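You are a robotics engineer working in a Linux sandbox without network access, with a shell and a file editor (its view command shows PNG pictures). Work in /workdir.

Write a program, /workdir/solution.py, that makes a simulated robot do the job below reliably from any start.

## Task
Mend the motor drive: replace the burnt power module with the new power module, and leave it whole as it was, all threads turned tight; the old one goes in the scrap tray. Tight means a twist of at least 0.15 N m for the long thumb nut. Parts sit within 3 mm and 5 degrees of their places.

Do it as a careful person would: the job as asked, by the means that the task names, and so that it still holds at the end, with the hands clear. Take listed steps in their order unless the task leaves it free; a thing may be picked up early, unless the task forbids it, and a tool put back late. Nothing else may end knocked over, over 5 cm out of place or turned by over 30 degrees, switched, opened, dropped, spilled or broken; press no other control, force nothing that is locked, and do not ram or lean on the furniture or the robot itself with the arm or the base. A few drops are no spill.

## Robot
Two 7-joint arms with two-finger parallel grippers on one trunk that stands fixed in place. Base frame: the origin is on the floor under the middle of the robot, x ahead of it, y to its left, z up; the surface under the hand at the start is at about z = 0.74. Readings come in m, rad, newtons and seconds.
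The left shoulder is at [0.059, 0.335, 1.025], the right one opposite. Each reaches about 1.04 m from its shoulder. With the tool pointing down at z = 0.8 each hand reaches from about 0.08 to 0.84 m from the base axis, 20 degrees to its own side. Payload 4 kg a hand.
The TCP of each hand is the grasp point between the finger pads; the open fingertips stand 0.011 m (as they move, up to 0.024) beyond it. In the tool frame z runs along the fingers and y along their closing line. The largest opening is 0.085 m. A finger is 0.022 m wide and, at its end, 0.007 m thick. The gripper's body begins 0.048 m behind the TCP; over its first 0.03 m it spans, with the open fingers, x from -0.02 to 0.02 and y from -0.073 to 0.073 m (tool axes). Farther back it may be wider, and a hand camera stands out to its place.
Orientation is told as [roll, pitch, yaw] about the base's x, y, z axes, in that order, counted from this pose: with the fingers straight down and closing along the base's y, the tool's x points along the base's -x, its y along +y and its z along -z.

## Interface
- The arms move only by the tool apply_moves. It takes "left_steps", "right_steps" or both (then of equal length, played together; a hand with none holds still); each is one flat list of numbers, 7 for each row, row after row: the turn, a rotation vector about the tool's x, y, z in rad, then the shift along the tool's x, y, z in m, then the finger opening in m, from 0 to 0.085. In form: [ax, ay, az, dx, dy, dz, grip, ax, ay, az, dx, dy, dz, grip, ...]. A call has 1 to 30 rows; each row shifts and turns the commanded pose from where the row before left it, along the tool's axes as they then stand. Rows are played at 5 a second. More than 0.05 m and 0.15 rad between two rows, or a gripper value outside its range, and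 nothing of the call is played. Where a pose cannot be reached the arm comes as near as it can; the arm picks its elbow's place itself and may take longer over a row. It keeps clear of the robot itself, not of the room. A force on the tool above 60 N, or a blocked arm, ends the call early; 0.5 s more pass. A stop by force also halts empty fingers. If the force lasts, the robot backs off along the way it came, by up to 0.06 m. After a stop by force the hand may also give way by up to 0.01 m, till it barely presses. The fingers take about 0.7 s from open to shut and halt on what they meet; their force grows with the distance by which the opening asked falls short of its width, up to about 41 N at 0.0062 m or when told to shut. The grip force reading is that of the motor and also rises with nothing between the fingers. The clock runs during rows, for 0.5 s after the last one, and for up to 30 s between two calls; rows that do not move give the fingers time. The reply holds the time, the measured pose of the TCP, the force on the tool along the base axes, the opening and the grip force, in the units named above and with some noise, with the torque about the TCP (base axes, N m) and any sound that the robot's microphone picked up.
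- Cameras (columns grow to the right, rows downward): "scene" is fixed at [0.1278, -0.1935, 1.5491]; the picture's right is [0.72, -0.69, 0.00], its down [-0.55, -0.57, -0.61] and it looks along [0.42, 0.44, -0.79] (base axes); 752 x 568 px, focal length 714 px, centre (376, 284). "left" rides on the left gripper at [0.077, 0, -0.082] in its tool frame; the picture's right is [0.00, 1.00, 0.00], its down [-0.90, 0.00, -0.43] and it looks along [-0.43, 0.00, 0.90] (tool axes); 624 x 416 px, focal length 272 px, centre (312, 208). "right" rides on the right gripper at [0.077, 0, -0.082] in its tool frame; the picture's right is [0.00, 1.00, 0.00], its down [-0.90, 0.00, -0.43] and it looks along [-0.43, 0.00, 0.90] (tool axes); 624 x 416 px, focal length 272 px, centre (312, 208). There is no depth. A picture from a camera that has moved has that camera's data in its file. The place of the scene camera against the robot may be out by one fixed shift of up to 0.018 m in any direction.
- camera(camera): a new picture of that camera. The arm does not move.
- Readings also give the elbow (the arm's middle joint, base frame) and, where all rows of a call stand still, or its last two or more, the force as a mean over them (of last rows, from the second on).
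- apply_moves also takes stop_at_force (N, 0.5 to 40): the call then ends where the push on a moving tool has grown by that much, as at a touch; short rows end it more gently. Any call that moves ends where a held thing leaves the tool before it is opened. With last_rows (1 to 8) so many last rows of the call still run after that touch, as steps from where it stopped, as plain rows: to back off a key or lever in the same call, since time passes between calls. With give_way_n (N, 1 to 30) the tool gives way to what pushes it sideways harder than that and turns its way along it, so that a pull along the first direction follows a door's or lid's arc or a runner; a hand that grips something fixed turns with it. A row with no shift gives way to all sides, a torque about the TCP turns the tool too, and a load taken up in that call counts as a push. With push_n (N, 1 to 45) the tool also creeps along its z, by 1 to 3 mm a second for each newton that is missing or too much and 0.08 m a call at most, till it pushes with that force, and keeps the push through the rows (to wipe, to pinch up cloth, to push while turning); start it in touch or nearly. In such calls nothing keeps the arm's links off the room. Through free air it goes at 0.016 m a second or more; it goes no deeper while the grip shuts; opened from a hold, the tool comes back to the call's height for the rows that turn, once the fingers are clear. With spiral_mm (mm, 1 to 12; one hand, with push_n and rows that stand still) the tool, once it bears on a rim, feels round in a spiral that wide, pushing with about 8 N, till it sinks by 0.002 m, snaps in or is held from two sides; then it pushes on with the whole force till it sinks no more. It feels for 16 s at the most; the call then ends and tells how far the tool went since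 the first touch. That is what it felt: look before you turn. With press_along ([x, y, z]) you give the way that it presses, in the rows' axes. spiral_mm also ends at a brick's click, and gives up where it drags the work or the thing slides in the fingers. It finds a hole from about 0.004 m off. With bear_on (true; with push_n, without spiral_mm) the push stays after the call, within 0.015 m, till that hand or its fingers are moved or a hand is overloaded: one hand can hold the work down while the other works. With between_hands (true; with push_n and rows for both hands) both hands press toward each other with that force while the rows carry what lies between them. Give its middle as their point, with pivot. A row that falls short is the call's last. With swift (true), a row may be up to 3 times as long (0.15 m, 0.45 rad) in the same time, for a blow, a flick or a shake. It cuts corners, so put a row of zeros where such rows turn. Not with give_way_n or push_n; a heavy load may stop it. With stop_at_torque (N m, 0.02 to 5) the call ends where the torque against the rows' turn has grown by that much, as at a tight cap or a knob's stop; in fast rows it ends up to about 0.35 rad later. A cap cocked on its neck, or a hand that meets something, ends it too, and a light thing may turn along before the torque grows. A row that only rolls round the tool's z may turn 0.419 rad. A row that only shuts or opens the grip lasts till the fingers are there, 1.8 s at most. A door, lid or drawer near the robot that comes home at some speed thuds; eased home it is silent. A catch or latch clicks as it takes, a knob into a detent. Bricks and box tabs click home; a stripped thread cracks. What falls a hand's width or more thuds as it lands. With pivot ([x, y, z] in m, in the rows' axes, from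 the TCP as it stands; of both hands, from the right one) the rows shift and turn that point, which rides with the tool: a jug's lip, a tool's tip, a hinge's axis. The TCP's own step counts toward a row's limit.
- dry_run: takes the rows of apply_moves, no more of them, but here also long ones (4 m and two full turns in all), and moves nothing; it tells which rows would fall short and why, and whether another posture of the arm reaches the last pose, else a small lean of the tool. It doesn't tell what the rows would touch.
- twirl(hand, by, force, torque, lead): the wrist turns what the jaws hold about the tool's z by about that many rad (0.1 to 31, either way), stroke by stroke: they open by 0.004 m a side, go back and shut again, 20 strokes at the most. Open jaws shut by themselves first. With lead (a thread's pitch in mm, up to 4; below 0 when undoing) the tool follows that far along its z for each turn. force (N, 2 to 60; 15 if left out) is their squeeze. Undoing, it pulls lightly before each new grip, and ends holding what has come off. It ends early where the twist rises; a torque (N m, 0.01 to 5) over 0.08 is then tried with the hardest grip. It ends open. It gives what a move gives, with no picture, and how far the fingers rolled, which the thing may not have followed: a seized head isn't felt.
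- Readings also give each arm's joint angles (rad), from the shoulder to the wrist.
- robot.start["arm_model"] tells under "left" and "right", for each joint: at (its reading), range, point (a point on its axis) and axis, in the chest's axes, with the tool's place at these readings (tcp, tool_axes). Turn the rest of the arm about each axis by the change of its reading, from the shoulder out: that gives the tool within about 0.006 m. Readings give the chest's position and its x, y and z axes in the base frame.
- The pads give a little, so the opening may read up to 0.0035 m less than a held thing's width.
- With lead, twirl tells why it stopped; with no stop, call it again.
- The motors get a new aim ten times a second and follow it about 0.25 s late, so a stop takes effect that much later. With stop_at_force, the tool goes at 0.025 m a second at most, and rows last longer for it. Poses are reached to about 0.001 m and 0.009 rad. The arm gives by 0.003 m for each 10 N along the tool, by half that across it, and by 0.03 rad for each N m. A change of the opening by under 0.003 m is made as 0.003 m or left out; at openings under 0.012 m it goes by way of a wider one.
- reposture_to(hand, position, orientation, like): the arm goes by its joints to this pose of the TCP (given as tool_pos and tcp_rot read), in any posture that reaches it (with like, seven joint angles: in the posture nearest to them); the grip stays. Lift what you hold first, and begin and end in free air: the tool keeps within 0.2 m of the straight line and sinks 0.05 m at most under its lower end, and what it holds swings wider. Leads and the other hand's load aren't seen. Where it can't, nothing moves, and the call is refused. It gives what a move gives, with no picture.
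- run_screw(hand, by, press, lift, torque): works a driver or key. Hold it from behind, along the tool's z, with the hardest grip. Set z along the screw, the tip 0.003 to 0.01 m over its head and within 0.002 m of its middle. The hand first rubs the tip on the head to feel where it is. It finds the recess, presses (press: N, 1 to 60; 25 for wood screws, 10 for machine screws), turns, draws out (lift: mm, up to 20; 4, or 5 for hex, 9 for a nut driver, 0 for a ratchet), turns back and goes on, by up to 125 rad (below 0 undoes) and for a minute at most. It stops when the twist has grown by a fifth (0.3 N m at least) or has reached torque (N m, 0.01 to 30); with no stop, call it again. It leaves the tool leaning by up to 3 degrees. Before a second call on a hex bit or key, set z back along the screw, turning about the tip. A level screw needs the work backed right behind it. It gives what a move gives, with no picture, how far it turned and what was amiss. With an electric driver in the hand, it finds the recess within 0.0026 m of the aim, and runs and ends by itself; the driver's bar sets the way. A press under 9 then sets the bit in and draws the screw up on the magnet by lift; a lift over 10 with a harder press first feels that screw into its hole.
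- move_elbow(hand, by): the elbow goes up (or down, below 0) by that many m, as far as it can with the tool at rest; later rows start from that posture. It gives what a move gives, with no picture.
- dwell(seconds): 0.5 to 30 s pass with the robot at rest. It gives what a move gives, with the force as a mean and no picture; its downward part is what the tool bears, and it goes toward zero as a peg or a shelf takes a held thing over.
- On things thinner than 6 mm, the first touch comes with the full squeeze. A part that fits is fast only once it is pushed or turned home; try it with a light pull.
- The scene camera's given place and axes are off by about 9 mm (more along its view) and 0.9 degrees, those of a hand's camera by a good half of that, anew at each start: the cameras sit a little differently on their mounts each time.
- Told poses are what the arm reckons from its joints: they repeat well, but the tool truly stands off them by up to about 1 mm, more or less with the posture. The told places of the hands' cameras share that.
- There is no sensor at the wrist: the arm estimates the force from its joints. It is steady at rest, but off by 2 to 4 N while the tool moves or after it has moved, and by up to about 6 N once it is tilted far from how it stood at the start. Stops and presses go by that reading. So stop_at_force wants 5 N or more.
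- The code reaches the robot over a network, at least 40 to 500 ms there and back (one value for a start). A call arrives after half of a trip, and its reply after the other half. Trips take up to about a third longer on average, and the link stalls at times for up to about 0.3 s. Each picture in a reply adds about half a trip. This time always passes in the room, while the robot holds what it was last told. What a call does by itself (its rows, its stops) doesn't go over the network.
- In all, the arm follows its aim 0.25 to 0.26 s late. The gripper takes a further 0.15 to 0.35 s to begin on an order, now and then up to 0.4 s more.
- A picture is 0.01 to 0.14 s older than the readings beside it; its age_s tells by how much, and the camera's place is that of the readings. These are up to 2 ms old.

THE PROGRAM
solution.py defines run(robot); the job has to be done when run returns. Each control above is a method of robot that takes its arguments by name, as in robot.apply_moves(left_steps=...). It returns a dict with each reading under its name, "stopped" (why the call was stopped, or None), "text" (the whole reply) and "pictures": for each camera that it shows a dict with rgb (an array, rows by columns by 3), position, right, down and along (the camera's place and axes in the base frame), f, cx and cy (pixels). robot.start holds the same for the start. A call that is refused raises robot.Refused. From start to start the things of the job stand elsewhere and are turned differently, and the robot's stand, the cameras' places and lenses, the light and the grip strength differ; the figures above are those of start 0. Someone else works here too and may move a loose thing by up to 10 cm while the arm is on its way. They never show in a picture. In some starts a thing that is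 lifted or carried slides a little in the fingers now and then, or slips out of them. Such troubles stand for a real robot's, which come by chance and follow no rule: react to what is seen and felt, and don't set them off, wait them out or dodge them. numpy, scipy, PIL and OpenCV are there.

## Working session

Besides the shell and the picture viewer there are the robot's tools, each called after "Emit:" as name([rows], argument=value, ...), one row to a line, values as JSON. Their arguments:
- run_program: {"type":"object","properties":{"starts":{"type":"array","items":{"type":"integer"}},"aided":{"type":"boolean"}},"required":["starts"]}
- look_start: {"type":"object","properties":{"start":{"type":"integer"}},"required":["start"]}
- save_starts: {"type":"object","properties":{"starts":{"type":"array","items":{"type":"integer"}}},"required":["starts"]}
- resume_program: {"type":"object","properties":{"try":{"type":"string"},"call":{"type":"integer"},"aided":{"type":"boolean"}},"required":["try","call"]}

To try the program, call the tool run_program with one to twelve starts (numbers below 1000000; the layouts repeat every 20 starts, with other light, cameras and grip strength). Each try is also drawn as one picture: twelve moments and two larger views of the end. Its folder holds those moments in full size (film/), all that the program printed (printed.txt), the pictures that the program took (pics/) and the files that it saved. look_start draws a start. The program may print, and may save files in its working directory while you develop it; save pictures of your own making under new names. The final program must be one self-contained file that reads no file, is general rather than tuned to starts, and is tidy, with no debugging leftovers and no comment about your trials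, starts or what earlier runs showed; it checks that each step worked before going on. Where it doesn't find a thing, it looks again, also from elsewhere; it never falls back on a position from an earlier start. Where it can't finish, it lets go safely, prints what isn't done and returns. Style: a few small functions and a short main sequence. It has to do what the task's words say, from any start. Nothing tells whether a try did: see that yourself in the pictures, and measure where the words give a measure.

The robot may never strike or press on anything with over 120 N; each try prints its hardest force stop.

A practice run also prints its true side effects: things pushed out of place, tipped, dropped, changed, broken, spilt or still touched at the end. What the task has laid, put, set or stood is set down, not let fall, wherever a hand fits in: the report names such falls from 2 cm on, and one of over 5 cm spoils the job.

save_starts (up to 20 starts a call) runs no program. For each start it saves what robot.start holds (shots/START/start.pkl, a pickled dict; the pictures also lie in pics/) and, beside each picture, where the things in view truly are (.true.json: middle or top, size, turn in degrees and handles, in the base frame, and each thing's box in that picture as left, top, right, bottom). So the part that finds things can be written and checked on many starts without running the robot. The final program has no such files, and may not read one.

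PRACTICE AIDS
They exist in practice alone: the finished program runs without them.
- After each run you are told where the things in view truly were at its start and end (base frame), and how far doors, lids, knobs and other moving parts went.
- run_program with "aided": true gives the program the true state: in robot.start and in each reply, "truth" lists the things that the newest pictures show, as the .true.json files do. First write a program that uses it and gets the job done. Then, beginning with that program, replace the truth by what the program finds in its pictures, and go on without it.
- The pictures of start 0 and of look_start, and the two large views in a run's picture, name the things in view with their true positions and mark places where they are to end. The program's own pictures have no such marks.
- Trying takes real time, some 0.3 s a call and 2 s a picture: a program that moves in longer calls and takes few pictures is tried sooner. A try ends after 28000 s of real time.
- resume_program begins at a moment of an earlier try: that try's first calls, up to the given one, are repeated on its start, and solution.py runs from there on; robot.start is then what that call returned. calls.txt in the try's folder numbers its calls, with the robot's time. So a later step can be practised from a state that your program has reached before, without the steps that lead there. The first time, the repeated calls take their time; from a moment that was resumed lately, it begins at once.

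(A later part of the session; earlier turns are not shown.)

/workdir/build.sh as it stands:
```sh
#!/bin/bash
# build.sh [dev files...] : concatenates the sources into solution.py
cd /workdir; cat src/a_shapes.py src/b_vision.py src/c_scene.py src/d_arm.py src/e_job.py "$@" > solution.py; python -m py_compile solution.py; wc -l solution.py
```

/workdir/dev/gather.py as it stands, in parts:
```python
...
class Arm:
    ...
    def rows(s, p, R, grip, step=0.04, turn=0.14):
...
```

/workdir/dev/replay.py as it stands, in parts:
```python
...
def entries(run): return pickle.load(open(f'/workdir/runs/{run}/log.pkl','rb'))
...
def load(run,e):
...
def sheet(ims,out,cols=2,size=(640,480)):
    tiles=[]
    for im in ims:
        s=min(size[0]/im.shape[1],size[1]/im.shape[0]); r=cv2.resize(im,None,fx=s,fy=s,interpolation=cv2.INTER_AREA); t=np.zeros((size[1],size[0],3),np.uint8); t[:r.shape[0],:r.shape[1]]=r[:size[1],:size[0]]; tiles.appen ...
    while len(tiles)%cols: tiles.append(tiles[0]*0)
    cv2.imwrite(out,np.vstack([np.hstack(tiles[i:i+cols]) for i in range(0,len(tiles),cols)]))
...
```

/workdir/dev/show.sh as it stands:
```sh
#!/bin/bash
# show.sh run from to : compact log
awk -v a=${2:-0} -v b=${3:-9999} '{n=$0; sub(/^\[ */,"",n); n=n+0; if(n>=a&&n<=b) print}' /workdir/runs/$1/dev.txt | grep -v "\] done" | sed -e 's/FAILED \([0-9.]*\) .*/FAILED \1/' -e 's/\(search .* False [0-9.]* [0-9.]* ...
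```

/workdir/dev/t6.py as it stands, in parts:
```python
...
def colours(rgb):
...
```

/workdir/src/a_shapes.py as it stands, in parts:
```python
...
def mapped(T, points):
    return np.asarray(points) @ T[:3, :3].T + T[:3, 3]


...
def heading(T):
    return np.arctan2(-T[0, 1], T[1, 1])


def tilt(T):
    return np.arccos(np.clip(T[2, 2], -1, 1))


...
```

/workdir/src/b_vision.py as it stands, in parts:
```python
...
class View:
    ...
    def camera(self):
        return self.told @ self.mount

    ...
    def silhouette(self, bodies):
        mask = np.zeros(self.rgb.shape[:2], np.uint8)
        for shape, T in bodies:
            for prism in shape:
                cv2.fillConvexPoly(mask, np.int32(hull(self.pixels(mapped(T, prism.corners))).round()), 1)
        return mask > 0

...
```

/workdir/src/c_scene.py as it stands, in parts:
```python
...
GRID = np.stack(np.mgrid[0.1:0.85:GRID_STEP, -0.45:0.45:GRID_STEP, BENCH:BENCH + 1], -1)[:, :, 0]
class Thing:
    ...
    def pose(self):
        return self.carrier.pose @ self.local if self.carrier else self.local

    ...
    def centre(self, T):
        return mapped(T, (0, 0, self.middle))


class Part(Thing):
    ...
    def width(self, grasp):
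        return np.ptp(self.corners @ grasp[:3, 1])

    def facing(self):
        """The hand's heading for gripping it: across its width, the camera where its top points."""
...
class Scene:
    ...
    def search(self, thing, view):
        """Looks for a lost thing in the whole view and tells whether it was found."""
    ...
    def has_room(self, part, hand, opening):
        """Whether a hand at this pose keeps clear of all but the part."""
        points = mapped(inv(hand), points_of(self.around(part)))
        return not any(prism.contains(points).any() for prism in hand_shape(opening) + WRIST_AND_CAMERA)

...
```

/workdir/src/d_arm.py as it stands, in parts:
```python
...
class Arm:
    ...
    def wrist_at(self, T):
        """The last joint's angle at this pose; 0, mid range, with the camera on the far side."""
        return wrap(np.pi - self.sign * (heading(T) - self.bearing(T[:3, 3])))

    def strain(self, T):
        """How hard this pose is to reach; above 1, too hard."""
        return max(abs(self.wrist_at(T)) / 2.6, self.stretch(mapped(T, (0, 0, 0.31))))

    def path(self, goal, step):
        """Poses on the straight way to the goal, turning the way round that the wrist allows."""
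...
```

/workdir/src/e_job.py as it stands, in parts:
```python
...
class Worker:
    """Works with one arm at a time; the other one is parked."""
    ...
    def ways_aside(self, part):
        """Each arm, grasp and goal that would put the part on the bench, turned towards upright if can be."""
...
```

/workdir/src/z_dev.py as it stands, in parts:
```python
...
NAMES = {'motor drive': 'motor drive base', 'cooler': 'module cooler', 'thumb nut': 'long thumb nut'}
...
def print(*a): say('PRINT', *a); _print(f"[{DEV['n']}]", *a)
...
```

```bash
cd /workdir && dev/show.sh 015_start14 50 96 190; dev/show.sh 015_start14 136 172 150;
```

```text
[ 51 113.5] f new pm 0.52 err [ 1. -0.9 0.4] yaw 75.3(46) tilt 89.9/90 held [ -8.3 0.1 -26.1] lean 29.9
[ 52 116.1] am right [0.468, -0.1026, 0.7759] [-0.009, 1.047, -1.04] F [-0.1, 2.0, 1.9] w 0.0367 q [-0.5 1.5 -1.2 1.4 0.3 1.1 1.8] stopped in row 9 (right hand): force as much as was asked; 
[ 53 116.1] f new pm 0.49 err [ 1. -0.9 1.4] yaw 77.2(44) tilt 89.9/90 held [ -8.5 -0.1 -25.8] lean 29.9
[ 59 125.3] search new pm True 0.59 1.9s err [ 0.6 0.2 -0.2] yaw 0.6(121) tilt 90.0/90
[ 59 125.3] TIP new pm right [ 0.5 -0.1 0.7]
[ 63 133.0] f new pm 0.56 err [ 0.2 0.2 -0.2] yaw 0.4(121) tilt 90.0/90
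[ 65 134.6] f new pm 0.54 err [ 0.1 0.5 -0.2] yaw -0.5(121) tilt 90.0/90
[ 67 136.9] f new pm 0.44 err [ 0.1 0.4 -0.2] yaw -0.7(121) tilt 90.0/90
[ 71 141.3] f new pm 0.42 err [-0.2 -0.6 -0.2] yaw -137.4(-102) tilt 90.2/90 held [-10.1 0.1 -9.7] lean 59.7
[ 75 147.3] f new pm 0.48 err [ 0.7 0.7 -0.8] yaw -179.0(-63) tilt 179.5/179 held [-10.1 0.3 -9.7] lean 59.7
[ 77 149.0] f new pm 0.49 err [-0.1 0.7 -0.6] yaw -180.0(-62) tilt 179.7/180 held [-10.1 0.3 -9.9] lean 59.7
[ 78 151.0] am right [0.5458, -0.0924, 0.7615] [-0.018, 1.037, -1.105] F [-1.9, 2.5, 3.0] w 0.0372 q [-0.4 1.6 -1.2 1.1 0.3 1.2 1.8] stopped in row 5 (right hand): force as much as was asked
[ 79 151.0] f new pm 0.50 err [-0.4 0.9 -0.6] yaw -179.0(-63) tilt 179.8/180 held [-10. 0.2 -9.9] lean 59.7
[ 81 152.3] f new pm 0.48 err [ 0.7 0.1 -0.4] yaw -180.0(-62) tilt 179.8/180 held [-10.2 0.3 -9.8] lean 59.7
[ 83 153.6] f new pm 0.49 err [-0.2 0.1 -0.6] yaw -180.0(-62) tilt 179.7/180 held [-10.1 0.3 -9.8] lean 59.7
[ 84 155.5] am right [0.5459, -0.0919, 0.7617] [-0.017, 1.037, -1.105] F [-0.6, 0.4, 0.8] w 0.0372 q [-0.4 1.6 -1.2 1.1 0.3 1.2 1.8] stopped in row 5 (right hand): force as much as was asked
[ 85 155.5] f new pm 0.50 err [ 0.5 0.5 -0.5] yaw -180.0(-62) tilt 179.8/180 held [-10. 0.2 -9.9] lean 59.7
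[ 87 156.8] f new pm 0.48 err [ 0.4 0.1 -0.5] yaw -180.0(-62) tilt 179.7/180 held [-10.2 0.3 -9.8] lean 59.7
[ 89 158.1] f new pm 0.50 err [ 0.2 0.4 -1. ] yaw -179.0(-63) tilt 179.6/180 held [-10.1 0.2 -9.8] lean 59.7
[ 90 160.2] am right [0.5455, -0.092, 0.7614] [-0.025, 1.049, -1.11] F [-1.4, 1.0, 1.7] w 0.0372 q [-0.4 1.6 -1.2 1.1 0.3 1.2 1.8] stopped in row 6 (right hand): force as much as was asked; 
[ 91 160.2] f new pm 0.49 err [ 0.1 0.3 -0.6] yaw -180.0(-62) tilt 179.5/180 held [ -9.9 0.2 -10. ] lean 59.7
[ 92 161.5] PRINT mishap the new pm does not go into its place
[ 92 161.5] STEP recover []
[ 93 163.2] STEP set_aside ['new pm']
[ 94 163.2] f new pm 0.49 err [-0.3 0.5 -0.4] yaw 1.1(-63) tilt 179.5/180 held [-10.6 0.2 -9.2] lean 59.7
[136 211.3] am right [0.6356, -0.0872, 0.7611] [0.005, 1.056, 1.958] F [1.7, -0.8, -0.6] w 0.0372 q [ 0.9 1.5 0.5 0.7 0.5 1.5 -2.1] stopped in row 6 (
[137 211.3] f new pm 0.53 err [-0.7 0.2 -0.7] yaw 179.9(112) tilt 179.2/179 held [-10.1 0.5 -9.9] lean 59.7
[138 212.6] PRINT mishap the new pm does not go into its place
[138 212.6] STEP set_aside ['new pm']
[140 214.2] f new pm 0.47 err [-0.1 0.4 -2.1] yaw -0.2(112) tilt 179.1/179 held [ -9.2 0.4 -10.6] lean 59.7
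[144 224.9] f new pm 0.43 err [ 0.4 0.4 -0. ] yaw -0.2(-60) tilt 178.9/179 held [-10.6 0.1 -9.2] lean 59.7
[146 226.6] f new pm 0.41 err [-0.5 -0.1 -1.8] yaw 0.6(-61) tilt 179.3/179 held [ -9.6 -0. -10.3] lean 59.7
[147 228.4] am right [0.5359, -0.0819, 0.761] [-0.003, 1.054, -1.063] F [-1.4, 1.1, 2.1] w 0.0372 q [-0.4 1.6 -1.2 1.1 0.3 1.2 1.8] stopped in row 5 (
[148 228.4] f new pm 0.42 err [ 0.2 0.2 -1.5] yaw 0.6(-61) tilt 179.2/179 held [ -9.6 -0. -10.3] lean 59.7
[154 237.6] search new pm True 0.56 1.9s err [ 0.4 1. -0.6] yaw 179.9(-61) tilt 180.0/180
[154 237.6] STEP set_aside ['new pm']
[158 245.5] f new pm 0.59 err [ 0.4 0.7 -0.6] yaw 180.0(-61) tilt 180.0/180
[160 247.0] f new pm 0.57 err [ 0.2 0.7 -0.6] yaw 179.9(-61) tilt 180.0/180
[162 249.3] f new pm 0.52 err [-0.1 0.9 -0.6] yaw 180.0(-61) tilt 180.0/180
[166 253.9] f new pm 0.53 err [ 0.4 -0.6 -0.8] yaw 179.8(-61) tilt 179.9/180 held [ 1.1 -0. -11.5] lean -30.2
[170 263.5] f new pm 0.51 err [-0.6 0.8 0.2] yaw 135.4(163) tilt 89.9/90 held [ 1. 0.1 -11.8] lean -30.2
[172 265.1] f new pm 0.44 err [-0.4 0.3 0.8] yaw 170.0(128) tilt 90.0/90 held [ 1.1 0.2 -11.8] lean -30.2
```

```bash
cd /workdir && dev/show.sh 015_start14 172 222 150; ./build.sh src/z_dev.py; cd dev; python - <<'EOF'
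from replay import *
ims=[]
for n in (122,125,127,130):
    e=[e for e in entries('015_start32') if e['n']==n][0]; sc,t,v=load('015_start32',e); ims.append(np.uint8(v.rgb)[...,::-1])
sheet(ims,'/workdir/tmp/r.png',size=(624,416))
EOF
```

```text
[172 265.1] f new pm 0.44 err [-0.4 0.3 0.8] yaw 170.0(128) tilt 90.0/90 held [ 1.1 0.2 -11.8] lean -30.2
[173 267.7] am right [0.5497, -0.0981, 0.7766] [0.004, 1.044, -1.084] F [-0.8, 2.3, 2.0] w 0.0367 q [-0.4 1.6 -1.2 1.1 0.3 1.3 1.8] stopped in row 9 (
[174 267.7] f new pm 0.44 err [-0.2 0.1 0.7] yaw 172.0(126) tilt 89.9/90 held [ 1. 0.3 -11.6] lean -30.2
[180 277.0] search new pm True 0.61 1.7s err [ 0.1 1.4 -0.1] yaw 179.4(-62) tilt 90.0/90
[180 277.0] STEP set_aside ['new pm']
[183 283.5] f new pm 0.58 err [-0.1 1.5 -0.1] yaw -180.0(-62) tilt 90.0/90
[185 285.0] f new pm 0.53 err [-0.1 1.7 -0.1] yaw 179.4(-62) tilt 90.0/90
[187 287.3] f new pm 0.46 err [ 0.1 2. -0.1] yaw 178.5(-62) tilt 90.0/90
[191 290.8] f new pm 0.42 err [1. 2.2 1.8] yaw 113.2(3) tilt 89.8/90 held [ -1. 9. -15.9] lean -0.2
[193 292.0] f new pm 0.42 err [1.6 2.1 0.7] yaw 73.9(44) tilt 90.0/90 held [ -1.2 8.9 -15.7] lean -0.4
[195 293.3] f new pm 0.41 err [1.8 2.1 1.5] yaw 12.8(105) tilt 90.2/90 held [ -1.2 8.9 -15.6] lean -0.5
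[196 295.8] am right [0.5402, -0.0832, 0.7864] [0.009, 0.0, -2.648] F [0.2, -0.4, 1.6] w 0.0187 q [ 0.2 0.9 -0.4 1.5 0.4 0.9 -0.3] stopped in row 8 (r
[197 295.8] f new pm 0.39 err [1.6 2.8 2.7] yaw 8.8(109) tilt 90.2/90 held [ -2.2 8.8 -14.5] lean -0.5
[202 300.5] search new pm True 0.62 1.9s err [-0.4 1.2 -0.2] yaw -0.7(-62) tilt 90.0/90
[202 300.5] STEP set_aside ['new pm']
[205 306.9] f new pm 0.57 err [-0.5 1. -0.2] yaw 0.2(-62) tilt 90.0/90
[207 308.4] f new pm 0.54 err [-0.1 1.4 -0.2] yaw -0.1(-62) tilt 90.0/90
[209 310.8] f new pm 0.47 err [-0.2 1.5 -0.2] yaw -0.6(-62) tilt 90.0/90
[213 314.3] f new pm 0.46 err [0.6 1.9 1. ] yaw -34.1(-30) tilt 89.9/90 held [ -0.5 8.6 -15.5] lean -1.7
[215 315.6] f new pm 0.45 err [0.7 2.2 0.8] yaw -22.6(-40) tilt 89.9/90 held [ -0.5 8.6 -15.5] lean -1.9
[217 317.0] f new pm 0.44 err [1.2 2.5 0.6] yaw -19.2(-43) tilt 89.9/90 held [ -0.6 8.5 -15.5] lean -2.0
[218 319.7] am right [0.5411, -0.0831, 0.7855] [-0.003, 0.0, -2.62] F [0.2, -0.7, 0.1] w 0.0192 q [ 0.2 0.9 -0.4 1.5 0.4 0.9 -0.3] stopped in row 9 (r
[219 319.7] f new pm 0.47 err [4. 4.6 2.9] yaw -13.1(-49) tilt 90.0/90 held [ -3.8 8.2 -13.4] lean -1.9
1178 solution.py
```

View /workdir/tmp/r.png

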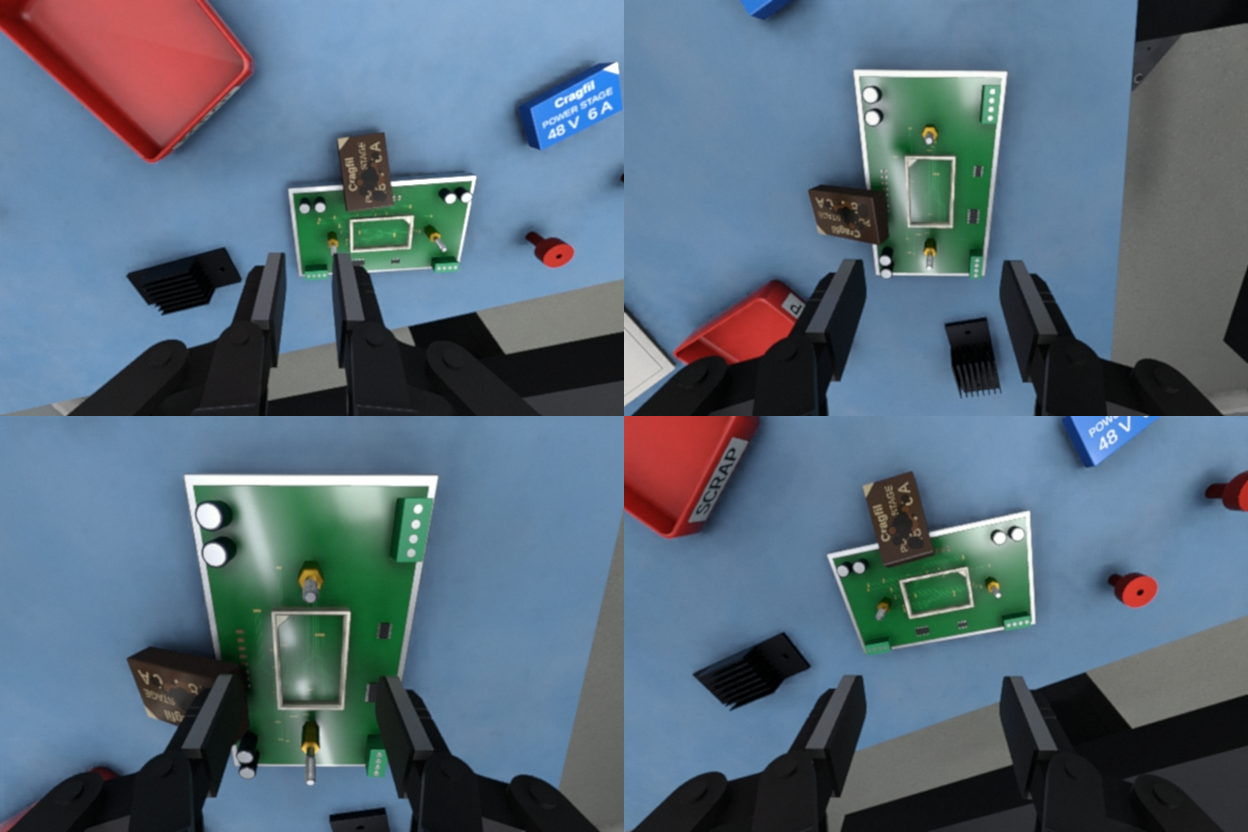

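```bash
cd /workdir/dev && export OMP_NUM_THREADS=1 && cat > t13.py <<'EOF'
from replay import *
def fake_worker(sc):
    w=Worker.__new__(Worker); w.scene=sc; w.arms=[]
    for side,g in(('right',-1),('left',1)):
        a=Arm.__new__(Arm); a.side,a.sign,a.shoulder,a.load=side,g,np.array([.06,.335*g]),None; w.arms.append(a)
    w.arm=w.arms[0]; sc.bare=(GRID[...,0]>.25)&(GRID[...,0]<.75)&(abs(GRID[...,1])<.3); return w
if __name__=='__main__':
  for spec in sys.argv[1:]:
    run,n=spec.split(':'); e=[e for e in entries(run) if e['n']==int(n) and e['kind']=='search'][0]; sc,t,v=load(run,e); sc.search(t,v); w=fake_worker(sc)
    print(spec,t.name,t.pose[:3,3].round(3).tolist(),np.degrees([tilt(t.pose),t.facing()]))
    seen=set()
    for arm,grasp,goal in w.ways_aside(t):
        k=(arm.side,round(tilt(t.pose@grasp),1),round(heading(t.pose@grasp),1))
        if k in seen: continue
        seen.add(k); hs=[t.pose@grasp,goal@grasp]; print('  ',k,[(round(arm.wrist_at(h),2),round(arm.strain(h),2),sc.has_room(t,h,t.width(grasp)+.02)) for h in hs])
        if len(seen)>2: break
EOF
python t13.py 015_start14:180 015_start14:202 015_start19:55 015_start19:79 015_start19:101 2>&1 | sed 's/np.float64//g'
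```

```text
015_start14:180 new power module [0.545, -0.089, 0.769] [ 90.  297.4]
   ('right', (0.5), (-1.1)) [((1.55), (0.59), False), ((1.6), (0.61), True)]
   ('left', (0.5), (-1.1)) [((-2.76), (1.06), False), ((1.6), (0.62), False)]
   ('right', (0.0), (-2.7)) [((-0.01), (0.31), True), ((0.01), (0.04), True)]
015_start14:202 new power module [0.544, -0.091, 0.769] [ 90.  -62.7]
   ('right', (0.5), (-1.1)) [((1.55), (0.59), False), ((1.6), (0.61), True)]
   ('left', (0.5), (-1.1)) [((-2.76), (1.06), False), ((1.6), (0.62), False)]
   ('right', (0.0), (-2.7)) [((-0.01), (0.29), True), ((0.01), (0.04), True)]
015_start19:55 thumb nut [0.435, 0.01, 0.774] [180. -75.]
   ('right', (0.5), (-1.3)) [((1.08), (0.58), False), ((1.62), (0.62), True)]
   ('left', (0.5), (-1.3)) [((-2.54), (0.98), False), ((1.61), (0.79), False)]
   ('right', (0.0), (-2.4)) [((0.04), (0.14), False), ((0.52), (0.2), True)]
015_start19:79 thumb nut [0.47, -0.069, 0.774] [180.   0.]
   ('right', (0.5), (0.0)) [((2.56), (0.98), False), ((1.62), (0.62), True)]
   ('left', (0.5), (0.0)) [((2.35), (0.91), False), ((1.61), (0.79), False)]
   ('right', (0.0), (-2.6)) [((-0.05), (0.04), True), ((-1.05), (0.4), True)]
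015_start19:101 thumb nut [0.47, -0.07, 0.774] [180.  -90.2]
   ('right', (0.5), (-1.6)) [((0.98), (0.54), True), ((1.62), (0.62), True)]
   ('left', (0.5), (-1.6)) [((-2.34), (0.9), True), ((1.61), (0.79), False)]
   ('right', (0.0), (-2.6)) [((-0.05), (0.04), True), ((0.52), (0.2), True)]
```

```bash
cd /workdir/dev && export OMP_NUM_THREADS=1 && cat > t14.py <<'EOF'
"""collect relative log colours inside the silhouettes of things"""
from replay import *
import collections
rng=np.random.default_rng(0); D=collections.defaultdict(list)
for run in sorted(os.listdir('/workdir/runs')):
    if run[:3] not in('012','013','015') or not os.path.exists(f'/workdir/runs/{run}/log.pkl'): continue
    done=set()
    for e in entries(run):
        if e['kind']!='follow' or not e['n'] or e['n']<30 or e['n'] in done or rng.random()>.5: continue
        done.add(e['n'])
        try: sc,t,v=load(run,e)
        except Exception as x: break
        lv=np.log(cv2.blur(v.rgb,(3,3))+8); r,g,b=lv.transpose(2,0,1)
        bl=(b-r>.2)&(b-r<.8)&(b>g)&(g>r)&(b>=min(4.3,np.median(b))); rel=lv-np.median(lv[bl],0)
        for th in sc.things:
            if not th.known: continue
            tr=[x for x in e['truth'] if x['name']==NAMES.get(th.name,th.name)]
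            if not tr or min(norm(np.array(x['centre'][:2])-th.pose[:2,3]) for x in tr)>.004: continue
            dist=lambda o:norm(o.centre(o.pose)-v.camera[:3,3])
            front=[(o.shape,o.pose) for o in sc.things if o.known and o is not th and (o.pose[2,3]>th.pose[2,3]+.003 or (abs(o.pose[2,3]-th.pose[2,3])<.003 and dist(o)<dist(th)))]
            m=v.silhouette([(th.shape,th.pose)]); full=m.sum(); m&=~cv2.dilate(np.uint8(v.silhouette([v.hand]+front)),np.ones((5,5))).astype(bool); m=cv2.erode(np.uint8(m),np.ones((3,3)))>0
            if m.sum()>150 and m.sum()>.3*full and mapped(inv(v.camera),th.pose[:3,3])[2]>.05: px=rel[m]; D[th.name].append((run,e['n'],px[rng.integers(len(px),size=150)].astype(np.float16)))
pickle.dump(dict(D),open('/workdir/tmp/colours.pkl','wb')); print({k:len(v) for k,v in D.items()})
EOF
python t14.py && python - <<'EOF'
import pickle,numpy as np,cv2
D=pickle.load(open('/workdir/tmp/colours.pkl','rb')); rows=[]
for k,v in D.items():
    P=np.float32(np.vstack([x[2] for x in v])); r,g,b=P.T; ims=[]
    for y,rng_,lab in((g-b,(-1.5,1.5),'x r-g(-1..2) y g-b(+-1.5)'),(g,(-3,1),'y g(-3..1)')):
        H=np.histogram2d(-y,r-g,bins=(200,200),range=((-rng_[1],-rng_[0]),(-1,2)))[0]; im=cv2.applyColorMap(np.uint8(255*np.log1p(H)/np.log1p(H.max())),cv2.COLORMAP_INFERNO); im=cv2.resize(im,(240,240))
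        for x in np.arange(-1,2,.5): cv2.line(im,(int((x+1)*80),0),(int((x+1)*80),240),(70,70,70),1)
        for yy in np.arange(rng_[0],rng_[1],.5): p=int((rng_[1]-yy)/(rng_[1]-rng_[0])*240); cv2.line(im,(0,p),(240,p),(70,70,70),1)
        cv2.putText(im,k[:12] if not ims else lab,(2,12),0,.45,(255,255,255)); ims.append(im)
    rows.append(np.vstack(ims))
cv2.imwrite('/workdir/tmp/r.png',np.hstack(rows))
EOF
```

```text
{'motor drive': 1115, 'scrap tray': 738, 'cooler': 957, 'thumb nut': 1499, 'burnt power module': 534, 'new power module': 290}
```

View /workdir/tmp/r.png

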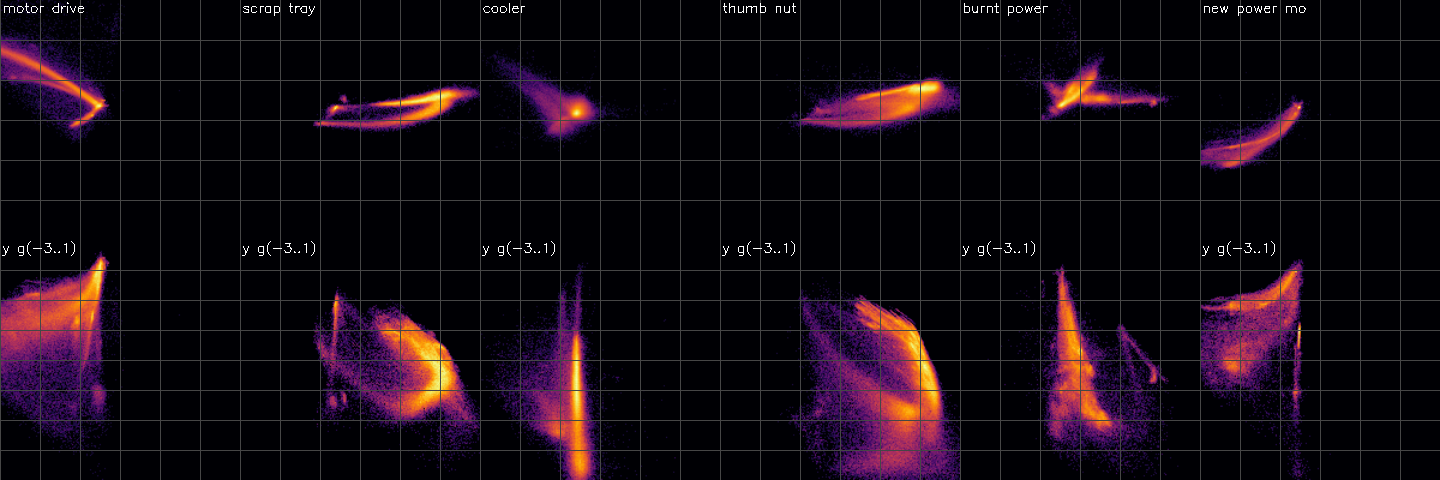

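```bash
cd /workdir/dev && python - <<'EOF'
import pickle,numpy as np
D=pickle.load(open('/workdir/tmp/colours.pkl','rb'))
def stats(name,f):
    out=[]
    for k,v in D.items():
        s=np.array([f(*np.float32(x[2]).T).mean() for x in v]); out.append(f"{k[:6]} "+'/'.join(f'{p:.2f}' for p in np.percentile(s,[1,5,50,99])))
    print(name,' | '.join(out))
stats('A',lambda r,g,b:(r-g>.36)&(r-g<1)&(g<.1)&(g-b>.2))
stats('B',lambda r,g,b:(r-g>.33)&(r-g<1)&(g<.3)&(g-b>.2))
stats('C',lambda r,g,b:(r-g>.15)&(r-g<1)&(g<-.1)&(g-b>.1))
stats('D',lambda r,g,b:(r-g>.15)&(r-g<1)&(r-g-.3*g>.36)&(g-b>.1))
stats('E',lambda r,g,b:(r-g>.15)&(r-g<1)&(r-g-.15*g>.36)&(g-b>.1))
stats('black',lambda r,g,b:(abs(r-g-.2)<.2)&(abs(g-b-.1)<.3)&(g<-.5))
stats('red',lambda r,g,b:(r-g>.7))
v=D['burnt power module']; f=lambda r,g,b:(r-g>.15)&(r-g<1)&(r-g-.15*g>.36)&(g-b>.1)
print(sorted((round(float(f(*np.float32(x[2]).T).mean()),2),x[0],x[1]) for x in v)[:14])
EOF
```

```text
A motor  0.00/0.00/0.00/0.02 | scrap  0.00/0.00/0.00/0.50 | cooler 0.00/0.00/0.00/0.01 | thumb  0.00/0.00/0.01/0.86 | burnt  0.00/0.12/0.77/0.98 | new po 0.00/0.00/0.00/0.00
B motor  0.00/0.00/0.00/0.02 | scrap  0.00/0.00/0.00/0.50 | cooler 0.00/0.00/0.00/0.03 | thumb  0.00/0.00/0.01/0.86 | burnt  0.00/0.18/0.83/0.98 | new po 0.00/0.00/0.00/0.00
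C motor  0.00/0.00/0.02/0.24 | scrap  0.00/0.00/0.02/0.76 | cooler 0.03/0.10/0.33/0.70 | thumb  0.00/0.00/0.04/0.79 | burnt  0.27/0.56/0.94/1.00 | new po 0.00/0.00/0.00/0.79
D motor  0.00/0.00/0.01/0.23 | scrap  0.00/0.00/0.01/0.76 | cooler 0.02/0.10/0.33/0.70 | thumb  0.00/0.00/0.04/0.87 | burnt  0.26/0.51/0.94/1.00 | new po 0.00/0.00/0.00/0.79
E motor  0.00/0.00/0.00/0.22 | scrap  0.00/0.00/0.01/0.76 | cooler 0.00/0.06/0.30/0.68 | thumb  0.00/0.00/0.04/0.87 | burnt  0.23/0.44/0.93/1.00 | new po 0.00/0.00/0.00/0.49
black motor  0.00/0.00/0.02/0.31 | scrap  0.00/0.00/0.01/0.40 | cooler 0.40/0.63/0.93/1.00 | thumb  0.00/0.00/0.00/0.17 | burnt  0.00/0.00/0.20/0.89 | new po 0.00/0.00/0.00/1.00
red motor  0.00/0.00/0.00/0.00 | scrap  0.36/0.68/0.97/1.00 | cooler 0.00/0.00/0.00/0.01 | thumb  0.71/0.86/0.97/1.00 | burnt  0.00/0.00/0.05/1.00 | new po 0.00/0.00/0.00/0.00
[(0.09, '013_start1', 108), (0.09, '013_start1', 151), (0.1, '013_start5', 226), (0.17, '015_start21', 114), (0.19, '013_start1', 169), (0.22, '015_start19', 94), (0.24, '013_start1', 171), (0.25, '013_start1', 167), (0.28, '012_start3', 172), (0.31, '012_start3', 300), (0.31, '013_start13', 212), (0.31, '015_start28', 112), (0.33, '013_start1', 139), (0.33, '013_start1', 231)]
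```

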